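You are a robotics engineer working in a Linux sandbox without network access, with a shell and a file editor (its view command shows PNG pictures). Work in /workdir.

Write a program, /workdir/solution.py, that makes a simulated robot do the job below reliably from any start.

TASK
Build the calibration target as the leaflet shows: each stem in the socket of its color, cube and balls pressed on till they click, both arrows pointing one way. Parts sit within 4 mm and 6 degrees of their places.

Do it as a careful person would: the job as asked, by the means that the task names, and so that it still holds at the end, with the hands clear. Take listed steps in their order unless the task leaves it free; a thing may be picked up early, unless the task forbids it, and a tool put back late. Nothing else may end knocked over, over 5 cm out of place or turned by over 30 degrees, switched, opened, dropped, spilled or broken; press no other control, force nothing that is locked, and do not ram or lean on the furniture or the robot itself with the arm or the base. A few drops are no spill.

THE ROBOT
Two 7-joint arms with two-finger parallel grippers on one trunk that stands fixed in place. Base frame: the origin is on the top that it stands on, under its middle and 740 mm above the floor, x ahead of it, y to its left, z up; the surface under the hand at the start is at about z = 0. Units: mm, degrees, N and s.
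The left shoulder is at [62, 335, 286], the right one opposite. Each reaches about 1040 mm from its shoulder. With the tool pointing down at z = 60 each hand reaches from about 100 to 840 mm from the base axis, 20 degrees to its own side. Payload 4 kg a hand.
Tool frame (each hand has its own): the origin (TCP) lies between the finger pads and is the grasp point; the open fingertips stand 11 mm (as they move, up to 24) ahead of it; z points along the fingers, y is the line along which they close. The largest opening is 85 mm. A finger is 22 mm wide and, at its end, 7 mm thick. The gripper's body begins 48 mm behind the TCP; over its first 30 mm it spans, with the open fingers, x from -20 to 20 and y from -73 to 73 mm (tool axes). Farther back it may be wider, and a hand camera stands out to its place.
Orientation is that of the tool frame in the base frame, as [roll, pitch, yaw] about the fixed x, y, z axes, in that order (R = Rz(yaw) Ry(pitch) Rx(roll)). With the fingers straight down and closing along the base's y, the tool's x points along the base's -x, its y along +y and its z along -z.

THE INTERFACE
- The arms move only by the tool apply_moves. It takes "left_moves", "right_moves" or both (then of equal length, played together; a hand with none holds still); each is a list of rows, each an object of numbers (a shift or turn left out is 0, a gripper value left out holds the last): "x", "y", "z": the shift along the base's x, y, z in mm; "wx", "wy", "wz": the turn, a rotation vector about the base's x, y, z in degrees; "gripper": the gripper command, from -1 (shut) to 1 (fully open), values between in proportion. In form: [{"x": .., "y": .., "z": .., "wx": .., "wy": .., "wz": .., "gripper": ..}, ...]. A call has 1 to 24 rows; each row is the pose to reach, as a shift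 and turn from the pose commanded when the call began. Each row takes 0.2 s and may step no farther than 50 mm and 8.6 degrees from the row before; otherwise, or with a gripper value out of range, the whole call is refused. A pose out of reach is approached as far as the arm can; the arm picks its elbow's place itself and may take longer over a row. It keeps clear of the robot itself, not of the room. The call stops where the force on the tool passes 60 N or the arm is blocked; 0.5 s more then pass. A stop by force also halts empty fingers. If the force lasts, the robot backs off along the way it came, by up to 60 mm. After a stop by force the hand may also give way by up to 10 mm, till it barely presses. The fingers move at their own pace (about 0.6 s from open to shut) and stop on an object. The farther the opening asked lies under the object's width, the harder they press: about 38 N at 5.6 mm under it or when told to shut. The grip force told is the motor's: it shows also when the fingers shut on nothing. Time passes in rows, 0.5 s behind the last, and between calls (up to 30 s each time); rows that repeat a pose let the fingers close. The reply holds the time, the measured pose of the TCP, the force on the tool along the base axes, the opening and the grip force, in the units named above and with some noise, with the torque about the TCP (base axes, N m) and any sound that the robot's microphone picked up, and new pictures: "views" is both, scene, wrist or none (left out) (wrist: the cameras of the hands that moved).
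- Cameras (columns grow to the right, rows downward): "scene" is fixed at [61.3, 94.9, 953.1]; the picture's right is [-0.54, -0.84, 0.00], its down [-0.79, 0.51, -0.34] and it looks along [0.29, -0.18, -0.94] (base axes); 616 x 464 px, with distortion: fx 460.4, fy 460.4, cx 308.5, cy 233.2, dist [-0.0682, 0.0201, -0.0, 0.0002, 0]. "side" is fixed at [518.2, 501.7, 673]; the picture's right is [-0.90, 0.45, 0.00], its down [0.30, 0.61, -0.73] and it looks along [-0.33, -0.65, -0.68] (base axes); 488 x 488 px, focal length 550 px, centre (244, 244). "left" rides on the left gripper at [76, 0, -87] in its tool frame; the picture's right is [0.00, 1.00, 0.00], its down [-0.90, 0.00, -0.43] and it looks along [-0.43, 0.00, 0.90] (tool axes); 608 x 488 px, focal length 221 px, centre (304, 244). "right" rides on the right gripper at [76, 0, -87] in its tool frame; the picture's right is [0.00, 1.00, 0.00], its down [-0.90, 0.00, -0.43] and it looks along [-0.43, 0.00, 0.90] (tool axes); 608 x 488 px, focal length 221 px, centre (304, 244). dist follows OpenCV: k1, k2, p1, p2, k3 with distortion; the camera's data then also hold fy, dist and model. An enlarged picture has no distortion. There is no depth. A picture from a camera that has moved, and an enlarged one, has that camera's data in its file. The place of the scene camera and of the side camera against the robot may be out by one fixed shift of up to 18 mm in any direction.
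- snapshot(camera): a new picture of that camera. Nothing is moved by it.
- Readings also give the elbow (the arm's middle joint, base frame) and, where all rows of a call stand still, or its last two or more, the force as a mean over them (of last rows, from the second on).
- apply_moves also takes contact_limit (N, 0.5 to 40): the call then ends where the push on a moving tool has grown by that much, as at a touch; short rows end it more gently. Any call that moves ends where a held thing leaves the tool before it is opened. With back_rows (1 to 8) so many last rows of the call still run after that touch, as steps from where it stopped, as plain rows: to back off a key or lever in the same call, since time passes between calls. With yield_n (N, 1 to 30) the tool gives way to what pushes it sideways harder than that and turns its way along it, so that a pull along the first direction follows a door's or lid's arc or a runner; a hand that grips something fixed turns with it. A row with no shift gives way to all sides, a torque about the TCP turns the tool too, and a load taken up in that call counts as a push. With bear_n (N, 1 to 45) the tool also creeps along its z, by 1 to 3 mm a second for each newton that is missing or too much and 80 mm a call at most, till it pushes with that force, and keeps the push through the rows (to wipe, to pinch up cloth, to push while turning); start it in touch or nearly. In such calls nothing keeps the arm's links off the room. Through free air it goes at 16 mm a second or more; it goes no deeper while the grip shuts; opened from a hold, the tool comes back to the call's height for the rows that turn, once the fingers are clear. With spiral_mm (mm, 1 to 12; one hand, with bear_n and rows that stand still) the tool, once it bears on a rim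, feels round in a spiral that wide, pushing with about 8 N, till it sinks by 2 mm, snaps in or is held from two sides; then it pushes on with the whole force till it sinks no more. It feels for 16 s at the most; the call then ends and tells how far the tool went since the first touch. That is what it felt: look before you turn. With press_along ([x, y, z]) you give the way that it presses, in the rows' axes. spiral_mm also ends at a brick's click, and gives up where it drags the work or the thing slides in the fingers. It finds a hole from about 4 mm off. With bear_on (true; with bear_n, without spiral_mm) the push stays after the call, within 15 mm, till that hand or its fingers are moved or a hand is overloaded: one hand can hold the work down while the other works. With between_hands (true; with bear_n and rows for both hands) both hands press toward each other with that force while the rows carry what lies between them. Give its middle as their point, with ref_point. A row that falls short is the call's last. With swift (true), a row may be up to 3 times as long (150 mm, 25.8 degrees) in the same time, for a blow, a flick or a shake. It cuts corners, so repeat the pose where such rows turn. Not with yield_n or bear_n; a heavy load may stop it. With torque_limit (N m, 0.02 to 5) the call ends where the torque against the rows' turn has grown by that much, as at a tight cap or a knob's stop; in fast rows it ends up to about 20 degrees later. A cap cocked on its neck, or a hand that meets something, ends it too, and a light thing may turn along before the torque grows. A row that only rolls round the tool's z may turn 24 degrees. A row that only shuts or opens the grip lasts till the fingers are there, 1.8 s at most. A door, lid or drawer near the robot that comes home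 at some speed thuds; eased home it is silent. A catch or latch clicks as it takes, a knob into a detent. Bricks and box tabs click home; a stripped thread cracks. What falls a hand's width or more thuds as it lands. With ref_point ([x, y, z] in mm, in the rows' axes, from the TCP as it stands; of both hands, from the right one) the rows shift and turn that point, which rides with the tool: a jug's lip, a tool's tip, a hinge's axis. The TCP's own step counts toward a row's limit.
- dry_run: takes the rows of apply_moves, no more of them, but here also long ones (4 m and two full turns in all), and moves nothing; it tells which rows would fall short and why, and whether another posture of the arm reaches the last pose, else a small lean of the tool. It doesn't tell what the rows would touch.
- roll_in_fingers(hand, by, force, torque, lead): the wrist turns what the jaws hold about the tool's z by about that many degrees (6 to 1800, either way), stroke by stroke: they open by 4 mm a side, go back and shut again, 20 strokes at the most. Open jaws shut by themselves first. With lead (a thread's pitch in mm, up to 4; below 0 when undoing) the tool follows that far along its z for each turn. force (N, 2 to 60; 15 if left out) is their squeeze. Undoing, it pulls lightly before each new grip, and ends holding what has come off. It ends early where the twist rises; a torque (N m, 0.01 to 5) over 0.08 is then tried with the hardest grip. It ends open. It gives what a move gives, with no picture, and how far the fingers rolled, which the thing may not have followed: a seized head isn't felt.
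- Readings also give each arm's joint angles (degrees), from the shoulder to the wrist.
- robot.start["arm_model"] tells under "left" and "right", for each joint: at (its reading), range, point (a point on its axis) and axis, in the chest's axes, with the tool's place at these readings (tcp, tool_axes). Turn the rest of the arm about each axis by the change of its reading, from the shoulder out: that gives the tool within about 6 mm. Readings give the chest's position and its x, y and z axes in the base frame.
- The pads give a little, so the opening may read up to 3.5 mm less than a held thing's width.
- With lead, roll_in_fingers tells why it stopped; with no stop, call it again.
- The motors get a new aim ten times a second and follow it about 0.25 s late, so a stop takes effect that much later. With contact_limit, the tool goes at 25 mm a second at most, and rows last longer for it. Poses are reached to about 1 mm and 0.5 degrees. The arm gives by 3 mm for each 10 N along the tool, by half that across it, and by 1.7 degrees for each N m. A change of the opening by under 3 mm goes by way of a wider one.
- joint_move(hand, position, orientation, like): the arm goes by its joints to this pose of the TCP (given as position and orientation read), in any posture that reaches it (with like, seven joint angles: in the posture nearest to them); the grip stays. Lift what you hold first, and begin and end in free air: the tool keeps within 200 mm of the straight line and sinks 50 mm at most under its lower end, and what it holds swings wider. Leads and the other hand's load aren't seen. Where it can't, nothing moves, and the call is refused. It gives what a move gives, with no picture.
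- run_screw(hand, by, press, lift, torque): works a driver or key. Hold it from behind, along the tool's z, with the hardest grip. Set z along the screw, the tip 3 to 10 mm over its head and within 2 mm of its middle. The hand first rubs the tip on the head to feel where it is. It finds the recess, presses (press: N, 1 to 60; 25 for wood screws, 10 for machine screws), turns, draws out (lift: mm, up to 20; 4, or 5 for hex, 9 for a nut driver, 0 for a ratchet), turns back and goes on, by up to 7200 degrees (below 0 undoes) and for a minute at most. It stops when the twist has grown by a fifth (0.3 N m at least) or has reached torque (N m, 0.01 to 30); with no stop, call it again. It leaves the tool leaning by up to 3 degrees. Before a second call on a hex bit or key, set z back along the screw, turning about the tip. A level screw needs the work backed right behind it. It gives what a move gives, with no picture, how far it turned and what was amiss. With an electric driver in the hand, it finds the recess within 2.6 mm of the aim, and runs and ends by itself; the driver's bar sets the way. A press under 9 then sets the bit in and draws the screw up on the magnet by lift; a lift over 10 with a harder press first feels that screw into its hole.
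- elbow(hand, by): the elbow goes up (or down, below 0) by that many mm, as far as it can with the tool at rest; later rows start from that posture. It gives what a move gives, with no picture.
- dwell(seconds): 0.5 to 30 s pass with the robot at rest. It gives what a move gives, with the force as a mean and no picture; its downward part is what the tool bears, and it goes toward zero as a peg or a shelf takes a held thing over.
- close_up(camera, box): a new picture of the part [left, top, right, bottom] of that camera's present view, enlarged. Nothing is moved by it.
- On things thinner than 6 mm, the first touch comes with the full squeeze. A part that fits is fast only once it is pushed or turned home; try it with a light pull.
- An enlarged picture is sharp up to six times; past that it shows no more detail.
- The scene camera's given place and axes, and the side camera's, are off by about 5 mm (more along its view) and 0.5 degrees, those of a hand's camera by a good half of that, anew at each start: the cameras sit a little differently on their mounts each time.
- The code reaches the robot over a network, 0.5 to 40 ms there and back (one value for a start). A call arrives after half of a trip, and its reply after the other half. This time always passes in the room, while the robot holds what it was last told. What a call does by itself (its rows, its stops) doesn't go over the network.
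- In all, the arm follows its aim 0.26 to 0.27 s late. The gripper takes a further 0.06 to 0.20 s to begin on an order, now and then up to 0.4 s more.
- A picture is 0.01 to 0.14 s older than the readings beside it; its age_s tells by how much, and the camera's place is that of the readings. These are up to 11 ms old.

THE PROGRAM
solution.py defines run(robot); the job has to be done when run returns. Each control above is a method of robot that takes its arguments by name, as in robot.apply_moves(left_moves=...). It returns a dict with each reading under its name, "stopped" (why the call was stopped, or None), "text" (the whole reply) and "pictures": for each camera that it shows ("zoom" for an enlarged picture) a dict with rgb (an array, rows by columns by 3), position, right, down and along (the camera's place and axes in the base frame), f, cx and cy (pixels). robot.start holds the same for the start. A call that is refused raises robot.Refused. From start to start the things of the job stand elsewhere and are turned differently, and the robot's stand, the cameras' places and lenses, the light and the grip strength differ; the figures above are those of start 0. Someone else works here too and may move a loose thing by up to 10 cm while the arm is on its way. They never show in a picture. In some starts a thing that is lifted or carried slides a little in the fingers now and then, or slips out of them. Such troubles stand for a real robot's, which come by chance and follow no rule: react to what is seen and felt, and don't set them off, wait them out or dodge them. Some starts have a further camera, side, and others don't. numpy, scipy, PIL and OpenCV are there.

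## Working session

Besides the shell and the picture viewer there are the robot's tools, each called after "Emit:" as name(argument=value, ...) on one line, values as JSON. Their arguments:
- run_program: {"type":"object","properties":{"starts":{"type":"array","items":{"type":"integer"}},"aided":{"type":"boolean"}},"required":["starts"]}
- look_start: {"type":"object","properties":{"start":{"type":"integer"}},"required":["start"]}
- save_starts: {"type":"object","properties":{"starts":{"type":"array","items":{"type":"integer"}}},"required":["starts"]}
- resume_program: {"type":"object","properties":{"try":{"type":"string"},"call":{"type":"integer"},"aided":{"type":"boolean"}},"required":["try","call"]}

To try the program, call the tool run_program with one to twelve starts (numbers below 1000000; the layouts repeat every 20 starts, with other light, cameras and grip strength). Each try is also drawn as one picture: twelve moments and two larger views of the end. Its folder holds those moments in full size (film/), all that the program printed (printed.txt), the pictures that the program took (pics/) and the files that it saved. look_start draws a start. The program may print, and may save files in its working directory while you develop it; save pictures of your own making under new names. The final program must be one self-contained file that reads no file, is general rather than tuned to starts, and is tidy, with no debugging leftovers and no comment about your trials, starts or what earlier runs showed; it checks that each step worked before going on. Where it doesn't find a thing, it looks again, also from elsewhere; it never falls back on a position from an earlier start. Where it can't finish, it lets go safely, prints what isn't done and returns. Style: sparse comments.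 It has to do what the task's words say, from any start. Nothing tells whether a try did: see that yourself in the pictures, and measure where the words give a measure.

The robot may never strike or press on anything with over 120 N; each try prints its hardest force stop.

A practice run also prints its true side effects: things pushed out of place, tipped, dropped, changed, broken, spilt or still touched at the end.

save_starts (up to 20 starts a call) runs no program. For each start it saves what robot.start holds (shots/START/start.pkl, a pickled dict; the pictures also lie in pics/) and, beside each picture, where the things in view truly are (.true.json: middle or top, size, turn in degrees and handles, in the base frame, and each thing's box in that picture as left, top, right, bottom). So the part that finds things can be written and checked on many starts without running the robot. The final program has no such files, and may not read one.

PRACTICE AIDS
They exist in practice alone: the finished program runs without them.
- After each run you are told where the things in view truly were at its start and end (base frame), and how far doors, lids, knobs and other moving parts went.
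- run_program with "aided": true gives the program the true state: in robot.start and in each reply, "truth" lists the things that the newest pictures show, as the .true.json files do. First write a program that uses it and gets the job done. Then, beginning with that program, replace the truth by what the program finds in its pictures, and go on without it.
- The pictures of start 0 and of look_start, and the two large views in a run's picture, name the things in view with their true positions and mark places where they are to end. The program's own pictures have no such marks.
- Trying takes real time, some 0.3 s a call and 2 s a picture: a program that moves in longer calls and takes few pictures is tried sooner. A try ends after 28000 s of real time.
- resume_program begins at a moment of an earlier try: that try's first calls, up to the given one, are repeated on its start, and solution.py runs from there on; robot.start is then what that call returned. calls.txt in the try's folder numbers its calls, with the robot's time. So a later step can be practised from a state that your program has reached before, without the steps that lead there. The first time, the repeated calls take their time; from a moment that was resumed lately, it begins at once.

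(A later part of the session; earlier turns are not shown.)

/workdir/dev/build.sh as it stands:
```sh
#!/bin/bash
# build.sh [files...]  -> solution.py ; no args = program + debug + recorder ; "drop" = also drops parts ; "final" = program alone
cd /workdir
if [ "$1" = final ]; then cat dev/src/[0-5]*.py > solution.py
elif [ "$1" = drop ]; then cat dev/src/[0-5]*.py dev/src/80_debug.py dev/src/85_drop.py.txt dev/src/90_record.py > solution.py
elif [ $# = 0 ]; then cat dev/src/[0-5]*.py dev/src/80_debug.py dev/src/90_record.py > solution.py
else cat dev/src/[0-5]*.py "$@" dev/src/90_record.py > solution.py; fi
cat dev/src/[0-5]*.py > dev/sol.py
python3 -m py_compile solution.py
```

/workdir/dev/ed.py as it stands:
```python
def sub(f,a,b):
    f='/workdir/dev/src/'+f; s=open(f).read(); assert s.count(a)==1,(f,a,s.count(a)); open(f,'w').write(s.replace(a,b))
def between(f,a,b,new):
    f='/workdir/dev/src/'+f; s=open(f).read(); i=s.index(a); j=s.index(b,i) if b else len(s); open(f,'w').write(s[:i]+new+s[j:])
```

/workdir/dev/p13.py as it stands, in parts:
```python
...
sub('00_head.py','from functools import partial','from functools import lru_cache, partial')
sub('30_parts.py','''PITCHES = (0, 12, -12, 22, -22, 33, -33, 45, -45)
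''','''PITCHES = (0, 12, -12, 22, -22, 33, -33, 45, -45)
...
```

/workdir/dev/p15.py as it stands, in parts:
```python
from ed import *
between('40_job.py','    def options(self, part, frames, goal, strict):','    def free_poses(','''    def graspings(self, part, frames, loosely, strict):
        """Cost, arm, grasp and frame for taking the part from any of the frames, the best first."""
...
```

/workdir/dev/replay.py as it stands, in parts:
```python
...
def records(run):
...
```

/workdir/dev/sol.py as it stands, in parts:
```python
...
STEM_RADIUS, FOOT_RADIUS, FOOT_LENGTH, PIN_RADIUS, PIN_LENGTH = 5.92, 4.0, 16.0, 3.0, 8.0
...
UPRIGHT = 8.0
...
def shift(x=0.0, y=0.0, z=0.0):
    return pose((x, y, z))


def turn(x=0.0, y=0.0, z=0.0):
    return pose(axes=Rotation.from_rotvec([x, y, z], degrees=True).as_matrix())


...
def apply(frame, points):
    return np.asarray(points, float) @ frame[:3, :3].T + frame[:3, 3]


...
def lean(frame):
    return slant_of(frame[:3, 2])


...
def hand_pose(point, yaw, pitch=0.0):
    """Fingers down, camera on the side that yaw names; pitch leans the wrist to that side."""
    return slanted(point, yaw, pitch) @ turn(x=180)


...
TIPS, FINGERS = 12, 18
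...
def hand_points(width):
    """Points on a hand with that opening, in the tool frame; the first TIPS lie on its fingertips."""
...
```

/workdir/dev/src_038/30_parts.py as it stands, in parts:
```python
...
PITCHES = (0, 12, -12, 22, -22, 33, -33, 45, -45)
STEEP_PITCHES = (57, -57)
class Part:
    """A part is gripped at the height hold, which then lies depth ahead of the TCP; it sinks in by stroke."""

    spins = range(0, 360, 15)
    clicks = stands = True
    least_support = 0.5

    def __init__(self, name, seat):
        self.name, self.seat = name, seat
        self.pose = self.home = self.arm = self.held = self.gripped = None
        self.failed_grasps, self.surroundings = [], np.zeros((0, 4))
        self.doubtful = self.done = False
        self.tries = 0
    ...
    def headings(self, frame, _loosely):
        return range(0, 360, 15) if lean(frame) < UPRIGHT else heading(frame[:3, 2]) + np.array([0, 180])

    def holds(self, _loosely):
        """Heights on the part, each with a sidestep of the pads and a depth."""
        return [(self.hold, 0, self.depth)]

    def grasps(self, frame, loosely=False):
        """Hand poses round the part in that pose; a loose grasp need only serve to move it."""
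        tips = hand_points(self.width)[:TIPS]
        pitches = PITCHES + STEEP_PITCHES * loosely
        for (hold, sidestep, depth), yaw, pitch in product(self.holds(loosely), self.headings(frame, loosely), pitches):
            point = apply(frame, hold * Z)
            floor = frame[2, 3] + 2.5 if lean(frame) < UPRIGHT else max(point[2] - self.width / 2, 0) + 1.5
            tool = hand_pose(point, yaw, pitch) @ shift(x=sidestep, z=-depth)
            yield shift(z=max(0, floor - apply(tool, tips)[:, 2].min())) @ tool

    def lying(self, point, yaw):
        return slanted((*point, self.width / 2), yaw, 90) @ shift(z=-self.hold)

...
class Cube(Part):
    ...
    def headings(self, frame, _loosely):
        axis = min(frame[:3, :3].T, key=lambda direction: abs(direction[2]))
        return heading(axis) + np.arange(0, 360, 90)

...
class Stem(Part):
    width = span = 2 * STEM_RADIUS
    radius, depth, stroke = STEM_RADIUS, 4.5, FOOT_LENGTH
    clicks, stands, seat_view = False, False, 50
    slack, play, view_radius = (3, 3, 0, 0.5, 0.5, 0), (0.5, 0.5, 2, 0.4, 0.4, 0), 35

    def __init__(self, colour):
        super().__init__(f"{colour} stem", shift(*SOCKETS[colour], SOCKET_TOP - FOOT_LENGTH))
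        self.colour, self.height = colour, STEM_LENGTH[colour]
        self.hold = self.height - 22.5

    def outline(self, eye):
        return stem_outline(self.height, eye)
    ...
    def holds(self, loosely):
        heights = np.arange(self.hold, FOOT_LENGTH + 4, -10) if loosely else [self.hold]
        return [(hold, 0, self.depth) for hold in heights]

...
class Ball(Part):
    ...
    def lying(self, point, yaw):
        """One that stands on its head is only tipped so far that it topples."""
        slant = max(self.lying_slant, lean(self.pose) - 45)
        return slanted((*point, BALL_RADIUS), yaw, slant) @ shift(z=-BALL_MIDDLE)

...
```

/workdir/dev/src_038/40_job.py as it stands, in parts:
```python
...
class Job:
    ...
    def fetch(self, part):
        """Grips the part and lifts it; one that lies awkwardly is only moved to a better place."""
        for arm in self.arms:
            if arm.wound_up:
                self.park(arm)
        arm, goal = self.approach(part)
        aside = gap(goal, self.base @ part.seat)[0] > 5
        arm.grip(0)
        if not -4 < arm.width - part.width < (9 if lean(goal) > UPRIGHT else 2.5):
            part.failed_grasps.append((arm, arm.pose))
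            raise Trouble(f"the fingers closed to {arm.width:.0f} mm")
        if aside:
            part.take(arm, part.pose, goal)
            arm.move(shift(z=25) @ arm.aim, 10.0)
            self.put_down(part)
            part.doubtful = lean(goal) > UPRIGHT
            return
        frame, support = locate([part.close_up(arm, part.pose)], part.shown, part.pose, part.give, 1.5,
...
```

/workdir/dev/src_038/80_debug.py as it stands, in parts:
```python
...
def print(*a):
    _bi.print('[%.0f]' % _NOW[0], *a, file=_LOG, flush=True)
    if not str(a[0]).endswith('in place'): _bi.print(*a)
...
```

```bash
cd /workdir/dev; cat > p16.py <<'EOF'
from ed import *
between('30_parts.py','''        tips = hand_points(self.width)[:TIPS]
''','    def lying(self, point, yaw):','''        tips = np.vstack([hand_points(width)[:TIPS] for width in (self.width, self.opening)])
        leans = product(PITCHES + STEEP_PITCHES, self.rolls) if loosely else product(PITCHES, [0])
        for (hold, sidestep, depth), yaw, (pitch, roll) in product(
                self.holds(loosely), self.headings(frame, loosely), leans):
            point = apply(frame, hold * Z)
            floor = frame[2, 3] + 2.5 if lean(frame) < UPRIGHT else max(point[2] - self.width / 2, 0) + 1.5
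            tool = hand_pose(point, yaw, pitch) @ turn(x=roll) @ shift(x=sidestep, z=-depth)
            yield shift(z=max(0, floor - apply(tool, tips)[:, 2].min())) @ tool

''')
sub('30_parts.py','    spins = range(0, 360, 15)\n','    spins, rolls = range(0, 360, 15), (0,)\n')
sub('30_parts.py','    clicks, stands, seat_view = False, False, 50\n','    clicks, stands, seat_view, rolls = False, False, 50, (0, 15, -15)\n')
sub('30_parts.py','np.arange(self.hold, FOOT_LENGTH + 4, -10) if loosely','np.arange(self.height - 14, 3, -9) if loosely')
sub('40_job.py','''        if not -4 < arm.width - part.width < (9 if lean(goal) > UPRIGHT else 2.5):
''','''        least, most = (-7.5, 9) if lean(goal) > UPRIGHT else (-4, 2.5)
        if not least < arm.width - part.width < most:
''')
EOF
python3 p16.py; ./build.sh; python3 t28.py 038_start82:240 038_start80:430 036_start71:157 028_start154:130 2>&1 | cut -c1-140; grep -nE ' 4(0[5-9]|1[0-4])\.[0-9] s' ../runs/038_start80/calls.txt | head -3; grep -nE ' (397|398)\.[0-9] s' ../runs/038_start80/calls.txt;  grep -nE ' (20[3-4])\.[0-9] s' ../runs/038_start82/calls.txt
```

```text
038_start82 green st [69. 20.  6.] 90 axis -73 sup 0.76 162
    right grasp y107 tilt 22 camz -0.4 -> goal [348. -62.   6.] lean 90 hand tilt 22 camz -0.4 2.4s
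    left grasp y-135 tilt 45 camz -0.7 -> goal [164.  66.  16.] lean 0 hand tilt 45 camz 0.7 0.2s
038_start80 red stem [325. -12.  20.] 90 axis -104 sup 0.75 0
    left grasp y-104 tilt 0 camz 0.0 -> goal [170.  42.   6.] lean 90 hand tilt 0 camz -0.0 3.6s
    left grasp y-90 tilt 45 camz -0.7 -> goal [ 307. -155.   16.] lean 0 hand tilt 45 camz 0.7 0.2s
036_start71 green st [386. -14.  20.] 90 axis -58 sup 0.83 0
    left grasp y-58 tilt 0 camz 0.0 -> goal [170.  82.   6.] lean 90 hand tilt 0 camz 0.0 4.4s
    left grasp y-90 tilt 45 camz -0.7 -> goal [401.  12.  16.] lean 0 hand tilt 45 camz 0.7 0.2s
028_start154 blue ste [ 413. -145.   21.] 90 axis -58 sup 0.70 0
    right grasp y122 tilt 22 camz 0.4 -> goal [392.  -0.   6.] lean 90 hand tilt 22 camz 0.4 4.4s
    left grasp y180 tilt 33 camz -0.5 -> goal [419. -96.  16.] lean 0 hand tilt 57 camz 0.8 0.4s
322:322 408.0 s apply_moves
323:323 408.0 s snapshot
324:324 408.1 s dry_run
314:314 398.4 s apply_moves
176:176 203.6 s apply_moves
177:177 203.6 s close_up
178:178 203.6 s snapshot
```

```bash
cd /workdir/dev; python3 mkresume.py 038_start82 178 >/dev/null & python3 mkresume.py 038_start80 314; wait; python3 mkresume.py 038_start80 314
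```

```text
time 398.4 [('cube', True, False), ('blue stem', True, False), ('green stem', True, False), ('yellow stem', True, False), ('red stem', False, True), ('ball on the red stem', False, False), ('ball on the yellow stem', False, False), ('ball on the green stem', False, False), ('ball on the blue stem', False, False)]
```

Emit:
resume_program(try="038_start80", call=314, aided=true)

```text
start 80: the program ran to its end; ended at 692 s after 250 calls; force stops 0; side effects: none; picture: runs/039_start80/film.png
truly, at the start (base frame, mm): target base middle [332.0, -90.0, 23.0], turned 33.0 degrees; green stem middle [338.0, 229.0, 58.0], turned -69.0 degrees; red stem middle [356.0, 183.0, 38.0], turned -69.0 degrees; blue stem middle [374.0, 136.0, 68.0], turned -69.0 degrees; yellow stem middle [392.0, 89.0, 48.0], turned -69.0 degrees; marker ball middle [201.0, -347.0, 16.0], turned -8.0 degrees; marker ball middle [369.0, -338.0, 16.0], turned -156.0 degrees; marker ball middle [390.0, -247.0, 16.0], turned -121.0 degrees; marker ball middle [112.0, -90.0, 16.0], turned -86.0 degrees; code cube middle [351.0, -485.0, 20.0], turned -131.0 degrees; stem holder middle [365.0, 159.0, 11.0], turned -69.0 degrees; leaflet middle [572.0, -111.0, 133.0], turned -89.0 degrees; pen pot middle [555.0, 300.0, 49.0], turned -90.0 degrees; notebook middle [555.0, -520.0, 7.0], turned -96.0 degrees
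truly, at the end (base frame, mm): target base middle [332.0, -90.0, 23.0], turned 33.0 degrees; green stem middle [342.0, -22.0, 68.0], turned -65.0 degrees; red stem middle [307.0, -154.0, 48.0], turned 38.0 degrees; blue stem middle [264.0, -77.0, 78.0], turned 67.0 degrees; yellow stem middle [401.0, -85.0, 58.0], turned -47.0 degrees; marker ball middle [307.0, -154.0, 88.0], turned -4.0 degrees; marker ball middle [401.0, -85.0, 108.0], turned -92.0 degrees; marker ball middle [342.0, -22.0, 128.0], turned -117.0 degrees; marker ball middle [264.0, -77.0, 148.0], turned -83.0 degrees; code cube middle [332.0, -90.0, 54.0], turned 33.0 degrees; pen pot middle [555.0, 300.0, 49.0], turned -90.0 degrees; notebook middle [555.0, -520.0, 7.0], turned -96.0 degrees; leaflet middle [572.0, -111.0, 133.0], turned -89.0 degrees; stem holder middle [365.0, 159.0, 11.0], turned -69.0 degrees
red stem: it slipped out of the fingers
red stem: it is not where it was expected
red stem: it is not seen standing where it was expected
The target is built.
real seconds 183
```

```bash
cd /workdir/dev; python3 mkresume.py 038_start82 178
```

```text
(no output)
```

Emit:
resume_program(try="038_start82", call=178, aided=true)

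```text
start 82: the program ran to its end; ended at 1412 s after 4281 calls; force stops 0; side effects: none; picture: runs/040_start82/film.png
truly, at the start (base frame, mm): target base middle [230.0, 87.0, 23.0], turned 149.0 degrees; green stem middle [483.0, 280.0, 58.0], turned -124.0 degrees; red stem middle [455.0, 238.0, 38.0], turned -124.0 degrees; blue stem middle [428.0, 197.0, 68.0], turned -124.0 degrees; yellow stem middle [400.0, 155.0, 48.0], turned -124.0 degrees; marker ball middle [439.0, 41.0, 16.0], turned -92.0 degrees; marker ball middle [175.0, -265.0, 16.0], turned 19.0 degrees; marker ball middle [177.0, -87.0, 16.0], turned 123.0 degrees; marker ball middle [191.0, -156.0, 16.0], turned -116.0 degrees; code cube middle [137.0, -208.0, 20.0], turned -149.0 degrees; leaflet middle [493.0, -169.0, 133.0], turned -138.0 degrees; stem holder middle [442.0, 218.0, 11.0], turned -124.0 degrees; pen pot middle [781.0, 138.0, 49.0], turned -135.0 degrees
truly, at the end (base frame, mm): target base middle [230.0, 87.0, 23.0], turned 149.0 degrees; green stem middle [54.0, 13.0, 6.0], turned 14.0 degrees; red stem middle [456.0, 238.0, 38.0], turned -124.0 degrees; blue stem middle [248.0, 20.0, 78.0], turned -125.0 degrees; yellow stem middle [400.0, 155.0, 48.0], turned -124.0 degrees; marker ball middle [439.0, 41.0, 16.0], turned -92.0 degrees; marker ball middle [175.0, -265.0, 16.0], turned 19.0 degrees; marker ball middle [177.0, -87.0, 16.0], turned 123.0 degrees; marker ball middle [191.0, -156.0, 16.0], turned -116.0 degrees; code cube middle [230.0, 87.0, 54.0], turned 148.0 degrees; leaflet middle [493.0, -169.0, 133.0], turned -138.0 degrees; stem holder middle [442.0, 218.0, 11.0], turned -124.0 degrees; notebook middle [202.0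, -442.0, 7.0], turned -141.0 degrees
green stem: it is not seen standing where it was expected
green stem: the fingers closed to 0 mm
green stem: it is out of reach
green stem: it is not seen standing where it was expected
green stem: it is out of reach
green stem: it is not seen standing where it was expected
green stem: it is out of reach
green stem: it is not seen standing where it was expected
green stem: it is out of reach
green stem: it is not seen standing where it was expected
green stem: it is out of reach
green stem: it is not seen standing where it was expected
green stem: it is out of reach
green stem: it is not seen standing where it was expected
green stem: it is out of reach
green stem: it is not seen standing where it was expected
green stem: it is out of reach
green stem: it is not seen standing where it was expected
green stem: it is out of reach
green stem: it is not seen standing where it was expected
green stem: it is out of reach
green stem: it is not seen standing where it was expected
green stem: it is out of reach
green stem: it is not seen standing where it was expected
green stem: it is out of reach
green stem: it is not seen standing where it was expected
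green stem: it is out of reach
green stem: it is not seen standing where it was expected
green stem: it is out of reach
green stem: it is not seen standing where it was expected
Not done: green stem, yellow stem, red stem, ball on the red stem, ball on the yellow stem, ball on the green stem, ball on the blue stem
real seconds 3724
```

```bash
cd /workdir/dev; head -12 ../runs/040_start82/log.txt | cut -c1-170; python3 - <<'EOF'
from replay import records
import numpy as np
d,recs=records('/workdir/runs/040_start82'); t=0
for i,(n,k,r) in enumerate(recs[:400]):
    if isinstance(r,dict): t=r.get('time',t)
    if n=='apply_moves' and t<330:
        h='left' if 'left_moves' in k else 'right'
        if r[h+'_position'][2]<60: print(i,t,h,r[h+'_position'],r[h+'_orientation'],r[h+'_width'],r[h+'_wrist_force'])
EOF
```

```text
  [222] assign green stem [65.  52.5]  TRUE ([70.0, 20.0, 6.0], 90)
  [222] survey base (230.1 86.8 -0.0 y58.7 l0.0) gre(65 52.5 6 y0 l0) yel(400 155 6 y0 l0) red(455 237.5 6 y0 l0) bal(175 -90 0 y0 l0) bal(187.5 -157.5 0 y0 l0) bal(437.5
  [222] plan green stem right (65.0 52.5 92.0 y15.0 l0.0) height 298 1 goal (163.8 66.4 16.0 y-1.3 l0.0)
[232] green stem: it is not seen standing where it was expected
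  [247] swing right (360.7 -327.2 380.1 y89.8 l0.4) [ 8. -2.  7. 95.  0. 87. 89.]
  [260] examine (54.5 70.0 5.6 y122.2 l90.1) axis -73 sup [0.57, 0.85, 0.78] TRUE (array([ 0.4, -0.3,  0.5]), 90)
  [270] plan green stem right (58.0 62.6 31.1 y106.9 l19.1) height 312 1 goal (347.6 -62.4 5.9 y-135.0 l90.0)
[280] green stem: the fingers closed to 0 mm
  [305] examine (41.8 64.0 5.5 y-71.9 l89.6) axis -76 sup [0.51, 0.92, 0.87] TRUE (array([-0.3, -0.6,  0.1]), 90)
  [323] swing left (419.6 380.1 380.4 y-90.1 l0.3) [-6.  7.  2. 86.  0. 87. 98.]
[323] green stem: it is out of reach
  [359] assign green stem [52.5 45. ]  TRUE ([54.0, 13.0, 6.0], 90)
55 278.6 right [58.3, 63.0, 31.1] [-164.6, 11.7, 106.9] 21.6 [-0.4, 0.2, 0.8]
56 280.0 right [58.4, 64.0, 32.7] [-164.6, 11.6, 106.9] 0.0 [1.2, 0.3, 3.3]
57 281.1 right [58.0, 62.6, 30.4] [-164.6, 11.6, 106.9] 22.0 [-0.9, -0.5, -0.4]
```

```bash
cd /workdir/dev; cat build.sh; wc -l src/*; cat src/00_head.py src/10_vision.py
```

```text
#!/bin/bash
# build.sh [files...]  -> solution.py ; no args = program + debug + recorder ; "drop" = also drops parts ; "final" = program alone
cd /workdir
if [ "$1" = final ]; then cat dev/src/[0-5]*.py > solution.py
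elif [ "$1" = drop ]; then cat dev/src/[0-5]*.py dev/src/80_debug.py dev/src/85_drop.py.txt dev/src/90_record.py > solution.py
elif [ $# = 0 ]; then cat dev/src/[0-5]*.py dev/src/80_debug.py dev/src/90_record.py > solution.py
else cat dev/src/[0-5]*.py "$@" dev/src/90_record.py > solution.py; fi
cat dev/src/[0-5]*.py > dev/sol.py
python3 -m py_compile solution.py
  112 src/00_head.py
  311 src/10_vision.py
  212 src/15_find.py
  215 src/20_arm.py
  247 src/30_parts.py
  726 src/40_job.py
   61 src/80_debug.py
   32 src/85_drop.py.txt
   24 src/90_record.py
 1940 total
"""Builds the calibration target in the leaflet's order: cube, stems, balls.

Units are mm, degrees and N. A pose is a 4x4 matrix in the robot's base frame.
"""
import math
import re
from collections import Counter
from contextlib import suppress
from functools import lru_cache, partial
from heapq import heappop, heappush
from itertools import cycle, islice, product
from operator import itemgetter

import cv2
import numpy as np
from scipy.spatial.transform import Rotation

# The base: origin on the table under its middle, x along its arrow.
DISC_RADIUS, DISC_TOP = 88.0, 13.0
SOCKET_RADIUS, SOCKET_BORE, SOCKET_TOP = 11.0, 4.2, 32.0
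SOCKETS = {"blue": (-48, -50), "green": (-52, 46), "yellow": (34, 60), "red": (40, -56)}
POST_TOP, PEG_TOP = 34.0, 46.0

# The parts: origin in the middle of the lower end, z up, the cube's x along its arrow.
CUBE_SIDE, CUBE_BORE = 40.0, 10.4
STEM_LENGTH = {"blue": 124.0, "green": 104.0, "yellow": 84.0, "red": 64.0}
STEM_RADIUS, FOOT_RADIUS, FOOT_LENGTH, PIN_RADIUS, PIN_LENGTH = 5.92, 4.0, 16.0, 3.0, 8.0
HOLDER_TOP = 22.0
BALL_RADIUS, BALL_MIDDLE, COLLAR_RADIUS = 12.5, 18.5, 9.0

FLOORS = (0.0, DISC_TOP, HOLDER_TOP)
UPRIGHT = 8.0
X, Y, Z = np.eye(3)


class Trouble(Exception):
    """A step did not work; it may be tried again."""


# ---------------------------------------------------------------- geometry

def pose(position=(0, 0, 0), axes=np.eye(3)):
    result = np.eye(4)
    result[:3, :3], result[:3, 3] = axes, position
    return result


def shift(x=0.0, y=0.0, z=0.0):
    return pose((x, y, z))


def turn(x=0.0, y=0.0, z=0.0):
    return pose(axes=Rotation.from_rotvec([x, y, z], degrees=True).as_matrix())


def nudge(step):
    return shift(*step[:3]) @ turn(*step[3:])


def inverse(frame):
    return pose(-frame[:3, 3] @ frame[:3, :3], frame[:3, :3].T)


def apply(frame, points):
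    return np.asarray(points, float) @ frame[:3, :3].T + frame[:3, 3]


def difference(start, end):
    """Shift and rotation vector, along the base axes, that lead from start to end."""
    spin = Rotation.from_matrix(end[:3, :3] @ start[:3, :3].T).as_rotvec(degrees=True)
    return np.r_[end[:3, 3] - start[:3, 3], spin]


def gap(start, end):
    step = difference(start, end)
    return np.linalg.norm(step[:3]), np.linalg.norm(step[3:])


def unit(vectors):
    return vectors / np.maximum(np.linalg.norm(vectors, axis=-1, keepdims=True), 1e-9)


def wrap(angle):
    return (angle + 180) % 360 - 180


def heading(vector):
    return math.degrees(math.atan2(vector[1], vector[0]))


def slant_of(direction):
    return math.degrees(math.acos(np.clip(direction[2], -1, 1)))


def lean(frame):
    return slant_of(frame[:3, 2])


def slanted(point, yaw, slant):
    """A frame whose z leans by slant toward the direction yaw."""
    return pose(point) @ turn(z=yaw) @ turn(y=slant)


def flat(point, yaw=0.0, z=0.0):
    return shift(point[0], point[1], z) @ turn(z=yaw)


def hand_pose(point, yaw, pitch=0.0):
    """Fingers down, camera on the side that yaw names; pitch leans the wrist to that side."""
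    return slanted(point, yaw, pitch) @ turn(x=180)


# ---------------------------------------------------------------- pictures

class View:
    def __init__(self, picture, frame=None, balance=1.0):
        self.rgb = picture["rgb"]
        self.smooth = cv2.GaussianBlur(self.rgb.astype(np.float32), (0, 0), 0.9)
        self.size = np.array(self.rgb.shape[1::-1])
        self.focal = np.array([picture["f"], picture.get("fy", picture["f"])])
        self.centre = np.array([picture["cx"], picture["cy"]]) - 0.5
        self.bend = np.array(picture.get("dist", (0, 0)), float)[:2]
        self.frame = self.given_frame(picture) if frame is None else frame
        self.balance = balance

    @staticmethod
    def given_frame(picture):
        axes = np.array([picture["right"], picture["down"], picture["along"]]).T
        return pose(picture["position"], Rotation.from_matrix(axes).as_matrix())

    @property
    def eye(self):
        return self.frame[:3, 3]

    def stretch(self, plane):
        square = np.minimum((plane ** 2).sum(-1, keepdims=True), 4)
        return 1 + self.bend[0] * square + self.bend[1] * square ** 2

    def project(self, points):
        local = (np.asarray(points, float) - self.eye) @ self.frame[:3, :3]
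        plane = local[..., :2] / np.maximum(local[..., 2:], 1e-3)
        return self.centre + self.focal * plane * self.stretch(plane)

    def scale(self, point):
        """Pixels per mm at that point."""
        return self.focal[0] / max((point - self.eye) @ self.frame[:3, 2], 1.0)

    def inside(self, pixels, margin=1):
        return ((pixels >= margin) & (pixels <= self.size - 1 - margin)).all(-1)

    def sample(self, pixels, image=None):
        image = self.smooth if image is None else image
        grid = np.clip(pixels, -9, 9999).astype(np.float32)
        grid = grid if grid.ndim == 3 else grid[None]
        values = cv2.remap(image, grid[..., 0], grid[..., 1], cv2.INTER_LINEAR,
                           borderMode=cv2.BORDER_REPLICATE)
        return values if np.ndim(pixels) == 3 else values[0]


# ---------------------------------------------------------------- outlines
# An outline lists visible edge points in the part's frame. Each row holds the point,
# the tangent, the outward direction and the tone: 1 where the inside is the brighter
# side, -1 where it is the darker, 0 where it may be either.

def edge_rows(points, tangents, outward, tone):
    points, tangents, outward = np.broadcast_arrays(points, tangents, outward)
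    return np.c_[points, tangents, outward, np.full(len(points), tone)]


def ring(centre, radius, tone=0, count=40, axis=Z):
    first = unit(np.cross(axis, X if abs(axis[0]) < 0.9 else Y))
    angles = np.arange(count)[:, None] * 2 * np.pi / count
    outward = np.cos(angles) * first + np.sin(angles) * np.cross(axis, first)
    return edge_rows(centre + radius * outward, np.cross(axis, outward), outward, tone)


def line(start, end, outward, tone=0, count=10):
    share = (np.arange(count)[:, None] + 1) / (count + 1)
    return edge_rows(start + share * (end - start), unit(end - start), outward, tone)


def polygon(corners, tone, spacing):
    """The corners run anticlockwise in the plane z = 0."""
    corners = np.c_[corners, np.zeros(len(corners))]
    return np.vstack([line(a, b, unit(np.cross(b - a, Z)), tone, int(np.linalg.norm(b - a) / spacing) + 1)
                      for a, b in zip(corners, np.roll(corners, -1, 0))])


def placed(frame, rows):
    axes = frame[:3, :3].T
    return np.c_[apply(frame, rows[:, :3]), rows[:, 3:6] @ axes, rows[:, 6:9] @ axes, rows[:, 9]]


def flanks(eye, radius, low, high, count):
    rows, distance = [np.zeros((0, 10))], np.hypot(*eye[:2])
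    if distance > 1.5 * radius:
        for angle in math.atan2(eye[1], eye[0]) + np.array([-1, 1]) * math.acos(radius / distance):
            outward = np.array([math.cos(angle), math.sin(angle), 0])
            rows.append(line(radius * outward + low * Z, radius * outward + high * Z, outward, 0, count))
    return np.vstack(rows)


def cylinder(eye, radius, low, high, count):
    """Both rims and both flanks, hidden stretches included."""
    rims = [ring(z * Z, radius, 0, 32) for z in (low, high)]
    return np.vstack([*rims, flanks(eye, radius, low, high, count)])


def unhidden(rows, eye, girth):
    """Drops what a turned body, of radius girth(z), hides from the eye."""
    steps = np.geomspace(0.6, 60, 28)[:, None, None]
    path = rows[:, :3] + steps * unit(eye - rows[:, :3])
    return rows[~(np.hypot(path[..., 0], path[..., 1]) < girth(path[..., 2]) - 0.08).any(0)]


def stem_girth(length, z):
    shoulder = length - PIN_LENGTH
    profile = [(0, FOOT_RADIUS - 1), (1, FOOT_RADIUS), (FOOT_LENGTH, FOOT_RADIUS),
               (FOOT_LENGTH + 0.4, STEM_RADIUS), (shoulder - 0.5, STEM_RADIUS), (shoulder - 0.1, STEM_RADIUS - 0.5),
               (shoulder, PIN_RADIUS), (length - 1, PIN_RADIUS), (length, PIN_RADIUS - 1)]
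    return np.interp(z, *zip(*profile), left=0, right=0)


def stem_outline(length, eye, above=0.0):
    shoulder = length - PIN_LENGTH
    rows = np.vstack([cylinder(eye, FOOT_RADIUS, 1.0, FOOT_LENGTH, 8),
                      cylinder(eye, STEM_RADIUS, FOOT_LENGTH + 0.4, shoulder - 0.5, 24),
                      cylinder(eye, PIN_RADIUS, shoulder, length - 1.0, 5)])
    return unhidden(rows[rows[:, 2] >= above], eye, partial(stem_girth, length))


def ball_girth(z):
    sphere = np.sqrt(np.maximum(BALL_RADIUS ** 2 - (z - BALL_MIDDLE) ** 2, 0))
    return np.maximum(sphere, COLLAR_RADIUS * ((z > 0) & (z < BALL_MIDDLE)))


def sphere_outline(eye, middle=BALL_MIDDLE * Z):
    share = BALL_RADIUS / np.linalg.norm(eye - middle)
    axis = unit(eye - middle)
    return ring(middle + BALL_RADIUS * share * axis, BALL_RADIUS * math.sqrt(1 - share ** 2), 0, 60, axis)


def ball_outline(eye):
    seam = BALL_MIDDLE - math.sqrt(BALL_RADIUS ** 2 - COLLAR_RADIUS ** 2)
    rows = [sphere_outline(eye), cylinder(eye, COLLAR_RADIUS, 0.0, seam, 6), ring(0 * Z, COLLAR_RADIUS, 0, 45)]
    return unhidden(np.vstack(rows), eye, ball_girth)


def square(side, tone):
    return polygon(side / 2 * np.array([(1, 1), (-1, 1), (-1, -1), (1, -1)]), tone, 2.0)


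CODE_SQUARE = square(28.24, -1)
CUBE_ARROW = polygon([(12, 0), (-1, 10.3), (-1, 3.6), (-11, 3.6), (-11, -3.6), (-1, -3.6), (-1, -10.3)], 1, 2.0)
CUBE_BOTTOM = np.vstack([square(CUBE_SIDE, 1), square(CUBE_BORE, -1)])
CUBE_FACES = [(turn(), np.vstack([CODE_SQUARE, CUBE_ARROW])), (turn(x=180), CUBE_BOTTOM),
              *((turn(z=yaw) @ turn(y=90), CODE_SQUARE) for yaw in range(0, 360, 90))]


def cube_outline(eye):
    rows = [np.zeros((0, 10))]
    for face, pattern in CUBE_FACES:
        frame = shift(z=CUBE_SIDE / 2) @ face @ shift(z=CUBE_SIDE / 2 + 0.3)
        if unit(eye - frame[:3, 3]) @ frame[:3, 2] > 0.25:
            rows.append(placed(frame, pattern))
    return np.vstack(rows)


def base_outline(eye, empty=tuple(SOCKETS)):
    rows = []
    for colour, (x, y) in SOCKETS.items():
        rows.append(ring(np.array([x, y, SOCKET_TOP]), SOCKET_RADIUS, 1, 36))
        if colour in empty:
            rows.append(ring(np.array([x, y, SOCKET_TOP]), SOCKET_BORE, -1, 28))
    rim = ring(DISC_TOP * Z, DISC_RADIUS, -1, 90)
    rows.append(rim[((eye - rim[:, :3]) * rim[:, 6:9]).sum(1) < 0])
    return np.vstack(rows)


# ---------------------------------------------------------------- fitting outlines to edges

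def in_picture(view, rows):
    """Pixels and outward picture normals of an outline in the base frame."""
    pixels = view.project(rows[:, :3])
    tangents = view.project(rows[:, :3] + 0.05 * rows[:, 3:6]) - pixels
    normals = unit(tangents[:, ::-1] * (1, -1))
    outward = view.project(rows[:, :3] + 0.05 * rows[:, 6:9]) - pixels
    return pixels, normals * np.where((normals * outward).sum(1) < 0, -1, 1)[:, None]


def contrast(inner, outer, tone):
    """Relative strength of an edge of the expected tone."""
    step = inner - outer
    strength = np.where(tone == 0, np.linalg.norm(step, axis=-1) / 1.4,
                        tone * (inner.max(-1) - outer.max(-1)))
    return strength / (0.5 * (inner + outer).mean(-1) + 40)


def nearest_edges(view, rows, reach):
    """For each outline point: the edge pixel, the normal, its offset and whether there is an edge."""
    pixels, normals = in_picture(view, rows)
    span = max(3.0, reach * view.scale(rows[:, :3].mean(0)))
    offsets = np.arange(-math.ceil(span) - 1, math.ceil(span) + 1.1, 0.5)
    profile = view.sample(pixels[:, None] + offsets[:, None] * normals[:, None])
    inner, outer, offsets = profile[:, :-4], profile[:, 4:], offsets[2:-2]
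    strength = contrast(inner, outer, rows[:, 9:])
    peak = (strength[:, 1:-1] >= strength[:, :-2]) & (strength[:, 1:-1] > strength[:, 2:])
    merit = peak * np.sqrt(np.maximum(strength[:, 1:-1], 0)) * np.exp(-(offsets[1:-1] / span) ** 2)
    best = merit.argmax(1) + 1
    index = np.arange(len(rows))
    slope = np.linalg.norm(inner - outer, axis=-1)
    before, at, after = (slope[index, best + k] for k in (-1, 0, 1))
    offset = offsets[best] + 0.25 * np.clip((before - after) / np.minimum(before - 2 * at + after, -1e-6), -2, 2)
    found = (merit.max(1) > 0) & (strength[index, best] > 0.035) & view.inside(pixels, 3)
    return pixels + offset[:, None] * normals, normals, offset, found


def solve(misses, start, spread, tolerance, worth):
    """Robust least squares with a prior about zero; all the misses count as worth independent ones."""
    values = start.copy()
    for _ in range(2):
        miss = misses(values)
        slopes = np.array([(misses(values + 1e-3 * e) - miss) / 1e-3 for e in np.eye(len(values))]).T
        weights = worth / max(len(miss), worth) / (1 + (miss / tolerance) ** 2) ** 1.5 / 0.3 ** 2
        normal = slopes.T @ (slopes * weights[:, None]) + np.diag(spread ** -2.0)
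        values -= np.linalg.solve(normal, slopes.T @ (weights * miss) + values / spread ** 2)
    return values


def fit(views, outline, place, spread, reach, start=0.0):
    """Fits the values of place(values, view), a part's pose, to the views' edges.

    Gives the values and the share of the outline that lies on edges.
    """
    spread = np.maximum(np.asarray(spread, float), 1e-3)
    values = np.zeros(len(spread)) + start
    reaches = np.r_[np.geomspace(reach, 0.4, 5), 0.4]
    for step, width in enumerate(reaches):
        marks, hits = [], [np.zeros(1)]
        for view in views:
            frame = place(values, view)
            rows = outline(apply(inverse(frame), view.eye))
            if len(rows):
                edges, normals, offsets, found = nearest_edges(view, placed(frame, rows), width)
                scale = view.scale(frame[:3, 3])
                marks.append((view, rows[found, :3], edges[found], normals[found] / scale))
                hits.append(found & (np.abs(offsets) < max(1.2, 0.25 * scale)))
        if step == len(reaches) - 1 or not marks:
            return values, np.concatenate(hits).mean()

        def misses(trial):
            return np.concatenate([((view.project(apply(place(trial, view), points)) - edges) * normals).sum(1)
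                                   for view, points, edges, normals in marks])

        values = solve(misses, values, spread, 0.4 * width, 20 * len(views) ** 2)


def locate(views, outline, guess, spread, reach=2.0, about=None):
    """Refines a part's pose; spread bounds its shifts and turns in the frame about."""
    about = guess if about is None else about
    rest = inverse(about) @ guess

    def place(values, _view=None):
        return about @ nudge(values) @ rest

    values, support = fit(views, outline, place, spread, reach)
    return place(values), support


def share_on_edges(view, outline, frame):
    return locate([view], outline, frame, np.zeros(6), 0.4)[1]


def merits(view, outline, guesses, blur):
    """How well each guess's outline lies on the picture's edges, at a coarse scale."""
    width = max(1.0, blur * view.scale(guesses[0][:3, 3]))
    image = cv2.GaussianBlur(view.smooth, (0, 0), 0.5 * width)
    result, rows, seen_from = [], None, None
    for guess in guesses:
        eye = apply(inverse(guess), view.eye)
        if rows is None or unit(eye) @ seen_from < 0.995:
            rows, seen_from = outline(eye), unit(eye)
        if not len(rows):
            result.append(0.0)
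            continue
        pixels, normals = in_picture(view, placed(guess, rows))
        inner, outer = view.sample(np.array([pixels - width * normals, pixels + width * normals]), image)
        strength = np.clip(contrast(inner, outer, rows[:, 9]), -0.3, 0.3) * view.inside(pixels)
        result.append(strength.sum() / (len(rows) + 10))
    return np.array(result)


def likeliest(views, outline, guesses, blur, count=3):
    total = sum(merits(view, outline, guesses, blur) for view in views)
    return [guesses[i] for i in np.argsort(total)[::-1][:count]]


def search(views, outline, guesses, spread, radius, step, middle=0 * Z):
    """The pose within the radius of any guess that fits the pictures best, and its support."""
    offsets = np.arange(-radius, radius + 0.1, step)
    around = [shift(x, y) @ guess for guess in guesses for x, y in product(offsets, repeat=2)]
    fits = [locate(views, outline, guess, spread, step, pose(apply(guess, middle)))
            for guess in guesses[:1] + likeliest(views, outline, around, step / 2)]
    return max(fits, key=lambda found: found[1])


def find_sphere(views, middles):
    """The one of those points round which the views show the sharpest rim of a ball."""
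    total, centre = 0, middles.mean(0)
    for view in views:
        rows = sphere_outline(view.eye - centre, 0 * Z)
        width = max(1.0, 0.75 * view.scale(centre))
        across = width * in_picture(view, placed(pose(centre), rows))[1]
        along = across[:, ::-1] * (1, -1)
        pixels = view.project(middles[:, None] + rows[:, :3])
        core, inner, outer, beyond, left, right = (
            view.sample(pixels + step) for step in (-3 * across, -across, across, 3 * across, -along, along))
        sharpness = (contrast(inner, outer, 0) - contrast(left, right, 0)
                     - (contrast(core, inner, 0) + contrast(outer, beyond, 0)) / 2)
        total = total + (np.tanh(np.maximum(sharpness, 0) / 0.08) * view.inside(pixels)).mean(1)
    return middles[total.argmax()]
```

```bash
cd /workdir/dev; cat src/15_find.py
```

```text
# ---------------------------------------------------------------- finding things on the table

CELL, TALLEST = 2.5, 270
GRID = np.stack(np.meshgrid(np.arange(-250, 850, CELL), np.arange(-750, 750, CELL), indexing="ij"), -1)
TABLE_COLOUR = np.array([186.0, 173.0, 150.0])
HUES = {"red": (0.88, 0.48, 0.12), "yellow": (0.2, 0.98, 0.3),
        "green": (-0.9, 0.44, 0.1), "blue": (-0.44, -0.9, 0.15)}


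def ramp(values, low, high):
    return np.clip((values - low) / (high - low), 0, 1).astype(np.float32)


def on_level(points, z):
    return np.concatenate([points[..., :2], np.full_like(points[..., :1], z)], -1)


def round_mean(layer, inner, outer):
    steps = CELL * np.arange(-int(outer / CELL), int(outer / CELL) + 1)
    radius = np.hypot(*np.meshgrid(steps, steps))
    kernel = ((radius >= inner) & (radius <= outer)).astype(np.float32)
    return cv2.filter2D(layer, -1, kernel / kernel.sum())


def tints(rgb):
    """Light, redness and warmth, on a log scale."""
    red, green, blue = np.moveaxis(np.log(rgb + 8), -1, 0)
    return np.array([(red + green + blue) / 3, red - green, (red + green) / 2 - blue], np.float32)


def coloured(view, name):
    """How surely each pixel has that colour."""
    _, redness, warmth = tints(view.smooth * view.balance)
    x, y, floor = HUES[name]
    return ramp(x * redness + y * warmth - 2 * np.abs(x * warmth - y * redness), floor, floor + 0.25)


def white_balance(view):
    """Gains that give the table, the warmest of the common tints, its usual colour."""
    pixels = view.project(on_level(GRID[100:300:2, 120:480:2], 0))
    samples = view.sample(pixels[view.inside(pixels)])
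    light, _, warmth = tints(samples)
    lit = light > np.percentile(light, 90) - 0.7
    levels = np.arange(-1, 1, 0.01)
    counts = (np.abs(warmth[lit] - levels[:, None]) < 0.02).sum(1)
    level = levels[counts >= 0.35 * counts.max()][-1]
    return TABLE_COLOUR / np.median(samples[lit & (np.abs(warmth - level + 0.01) < 0.04)], 0)


class Overview:
    """A wide picture, read for colours and laid out over the table."""

    def __init__(self, view):
        self.view = view
        view.balance = white_balance(view)
        self.light, redness, warmth = tints(view.smooth * view.balance) - tints(TABLE_COLOUR)[:, None, None]
        self.coolness = -warmth
        self.table = ramp(np.hypot(redness, warmth), 0.075, 0.05) * ramp(self.light, -1.1, -0.9)
        self.ground = np.zeros(GRID.shape[:2], np.float32)
        self.unexplained = np.ones_like(self.light)

    def discount(self, base, columns):
        """Lets the base count as bare ground and blanks the things in those columns."""
        self.ground = np.float32(np.linalg.norm(GRID - base[:2, 3], axis=-1) < DISC_RADIUS + 8)
        for x, y, radius, top in columns:
            point = np.array([x, y, top])
            cv2.circle(self.unexplained, self.view.project(point).round().astype(int).tolist(),
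                       int(min(radius * self.view.scale(point), 99)) + 3, 0, -1)

    def layer(self, image, z, grid=GRID):
        pixels = self.view.project(on_level(grid, z))
        return self.view.sample(pixels, image) * self.view.inside(pixels)

    def bare_around(self, z, inner, outer):
        return round_mean(np.maximum(self.layer(self.table, z), self.ground), inner, outer)

    def slight(self, z):
        """Where there is nothing as large as the leaflet."""
        return round_mean(np.float32(self.bare_around(z, 0, 55) < 0.01), 0, 52) <= 0.002

    @property
    def cool(self):
        return ramp(self.coolness, 0.04, 0.11) * ramp(self.coolness, 0.3, 0.24) * self.unexplained


def peaks(score, least, apart=28.0, count=8):
    """Grid indices of the highest separate peaks."""
    score, found = score.copy(), []
    while len(found) < count and score.max() > least:
        found.append(np.unravel_index(score.argmax(), score.shape))
        score[np.linalg.norm(GRID - GRID[found[-1]], axis=-1) < apart] = 0
    return found


def agreed(scores):
    """Sums the cameras' scores, allowing for their small errors."""
    return sum(0.5 * score + 0.5 * round_mean(cv2.dilate(score, np.ones((7, 7))), 0, 6) for score in scores)


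def find_base(overviews):
    best, found = 1.8, None
    for overview in overviews:
        layers = {name: round_mean(overview.layer(coloured(overview.view, name), SOCKET_TOP), 0, 9)
                  for name in SOCKETS}
        gaps = round_mean(overview.layer(overview.table, DISC_TOP), DISC_RADIUS - 16, DISC_RADIUS - 2)
        for yaw in range(0, 360, 4):
            score = -4 * gaps
            for name, socket in SOCKETS.items():
                cells = np.round(apply(turn(z=yaw), (*socket, 0))[:2] / CELL).astype(int)
                score += np.roll(np.minimum(1.5 * layers[name], 0.9 + 0.1 * layers[name]), -cells, (0, 1))
            if score.max() > best:
                best, found = score.max(), flat(GRID[np.unravel_index(score.argmax(), score.shape)], yaw)
    return found


def line_up(scene, *others):
    """Shifts the scene camera to agree with the others about the base; gives its pose if it could."""
    base, *seen = (find_base([overview]) for overview in (scene, *others))
    seen = [frame[:3, 3] for frame in seen if base is not None and frame is not None and gap(base, frame)[0] < 40]
    if not seen:
        return None
    scene.view.frame = pose(np.clip(np.mean(seen, 0) - base[:3, 3], -25, 25)) @ scene.view.frame
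    return scene.view.frame


def find_cubes(overviews):
    """Poses of code faces on the table; the turn is known to a quarter only."""
    steps = CELL / 3 * np.arange(-34, 35)
    x, y = np.meshgrid(steps, steps, indexing="ij")
    yaws, scores = np.arange(0, 90, 7.5), []
    layers = [(overview.layer(np.exp(overview.light), CUBE_SIDE), ramp(overview.bare_around(20, 35, 50), 0.2, 0.6))
              for overview in overviews]
    for yaw in np.radians(yaws):
        size = np.maximum(abs(x * math.cos(yaw) + y * math.sin(yaw)), abs(y * math.cos(yaw) - x * math.sin(yaw)))
        margin, frame = (cv2.resize(np.float32((size > low) & (size < high)), (23, 23), interpolation=cv2.INTER_AREA)
                         for low, high in ((15, 19), (10, 13)))
        views = []
        for layer, free in layers:
            means = [cv2.filter2D(layer, -1, part / part.sum()) for part in (margin, frame)]
            spread = cv2.filter2D(layer ** 2, -1, margin / margin.sum()) - means[0] ** 2
            views.append(free * ramp(means[0] - means[1] - np.sqrt(np.maximum(spread, 0)), 0.05, 0.6))
        scores.append(agreed(views))
    scores = np.array(scores)
    return [flat(GRID[at], yaws[scores[:, at[0], at[1]].argmax()]) for at in peaks(scores.max(0), 0.25, 50.0)]


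def find_stems(overviews, colour):
    length, scores = STEM_LENGTH[colour], []
    foot = HOLDER_TOP - FOOT_LENGTH
    for overview in overviews:
        image = coloured(overview.view, colour) * overview.unexplained
        body = np.mean([overview.layer(image, z) for z in np.linspace(HOLDER_TOP + 4, foot + length - 12, 5)], 0)
        scores.append(overview.slight(HOLDER_TOP) * ramp(round_mean(body, 0, 4) - round_mean(body, 12, 16), 0.15, 0.8))
    return [flat(GRID[at], z=foot) for at in peaks(agreed(scores), 0.25, 45.0)]


def find_fallen_stems(overviews, colour):
    layers = [overview.layer(coloured(overview.view, colour) * overview.unexplained, 12) * overview.slight(12)
              for overview in overviews]
    reach = STEM_LENGTH[colour] / 2
    score = sum(round_mean(layer, 0, reach) + round_mean(layer, 0, reach / 2) / 2 for layer in layers) * reach / 10
    return [slanted((*GRID[at], 12), 0, 90) @ shift(z=-reach) for at in peaks(score, 0.2, 70.0, 4)]


def find_balls(overviews):
    scores = [ramp(round_mean(overview.layer(overview.cool * ramp(overview.light, -0.9, -0.6), BALL_MIDDLE), 0, 10), 0.45, 0.9)
              * ramp(overview.bare_around(BALL_MIDDLE, 17, 24), 0.5, 0.85) * (1 - overview.ground)
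              for overview in overviews]
    return [flat(GRID[at]) for at in peaks(agreed(scores), 0.55, 24.0)]


def find_pale_things(overviews, z, radius):
    scores = []
    for overview in overviews:
        layer = overview.layer(overview.cool * np.exp(np.minimum(overview.light, 0)), z)
        around = np.sqrt(np.maximum(round_mean(layer ** 2, 1.28 * radius, 1.76 * radius), 0))
        scores.append(overview.slight(z) * ramp(round_mean(layer, 0, 0.72 * radius) - around, 0.05, 0.45))
    return [flat(GRID[at]) for at in peaks(agreed(scores), 0.3, 1.9 * radius)]


def look_up(layer, points):
    cells = np.round((np.asarray(points)[..., :2] - GRID[0, 0]) / CELL).astype(int)
    return layer[tuple(np.clip(cells, 0, np.array(layer.shape) - 1).T)]


def bare_table(overviews):
    return np.max([overview.layer(overview.table, 0) for overview in overviews], 0)


def table_depth(overviews):
    """How far each place lies inside the table's edge, where there may be a wall."""
    _, patches = cv2.connectedComponents(np.uint8(round_mean(bare_table(overviews), 0, 15) > 0.9))
    largest = patches == np.bincount(patches[patches > 0], minlength=1).argmax()
    table = cv2.fillConvexPoly(np.zeros(largest.shape, np.uint8), cv2.convexHull(cv2.findNonZero(np.uint8(largest))), 1)
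    return CELL * cv2.distanceTransform(table, cv2.DIST_L2, 5)


def clutter(overviews, grid, radius, levels):
    """Columns (x, y, radius, top) that enclose whatever no picture shows to be free."""
    solid, top = np.ones(grid.shape[:2], bool), np.zeros(grid.shape[:2])
    for z in levels:
        for overview in overviews:
            solid &= overview.layer(overview.table, z, grid) < 0.5
        top[solid] = z + 5
    return np.c_[grid[top > 0], np.full((top > 0).sum(), radius), top[top > 0]]


def distances(columns, others):
    """How far each column stands from the nearest of the others."""
    return np.linalg.norm(columns[:, None, :2] - others[:, :2], axis=-1).min(1)
```

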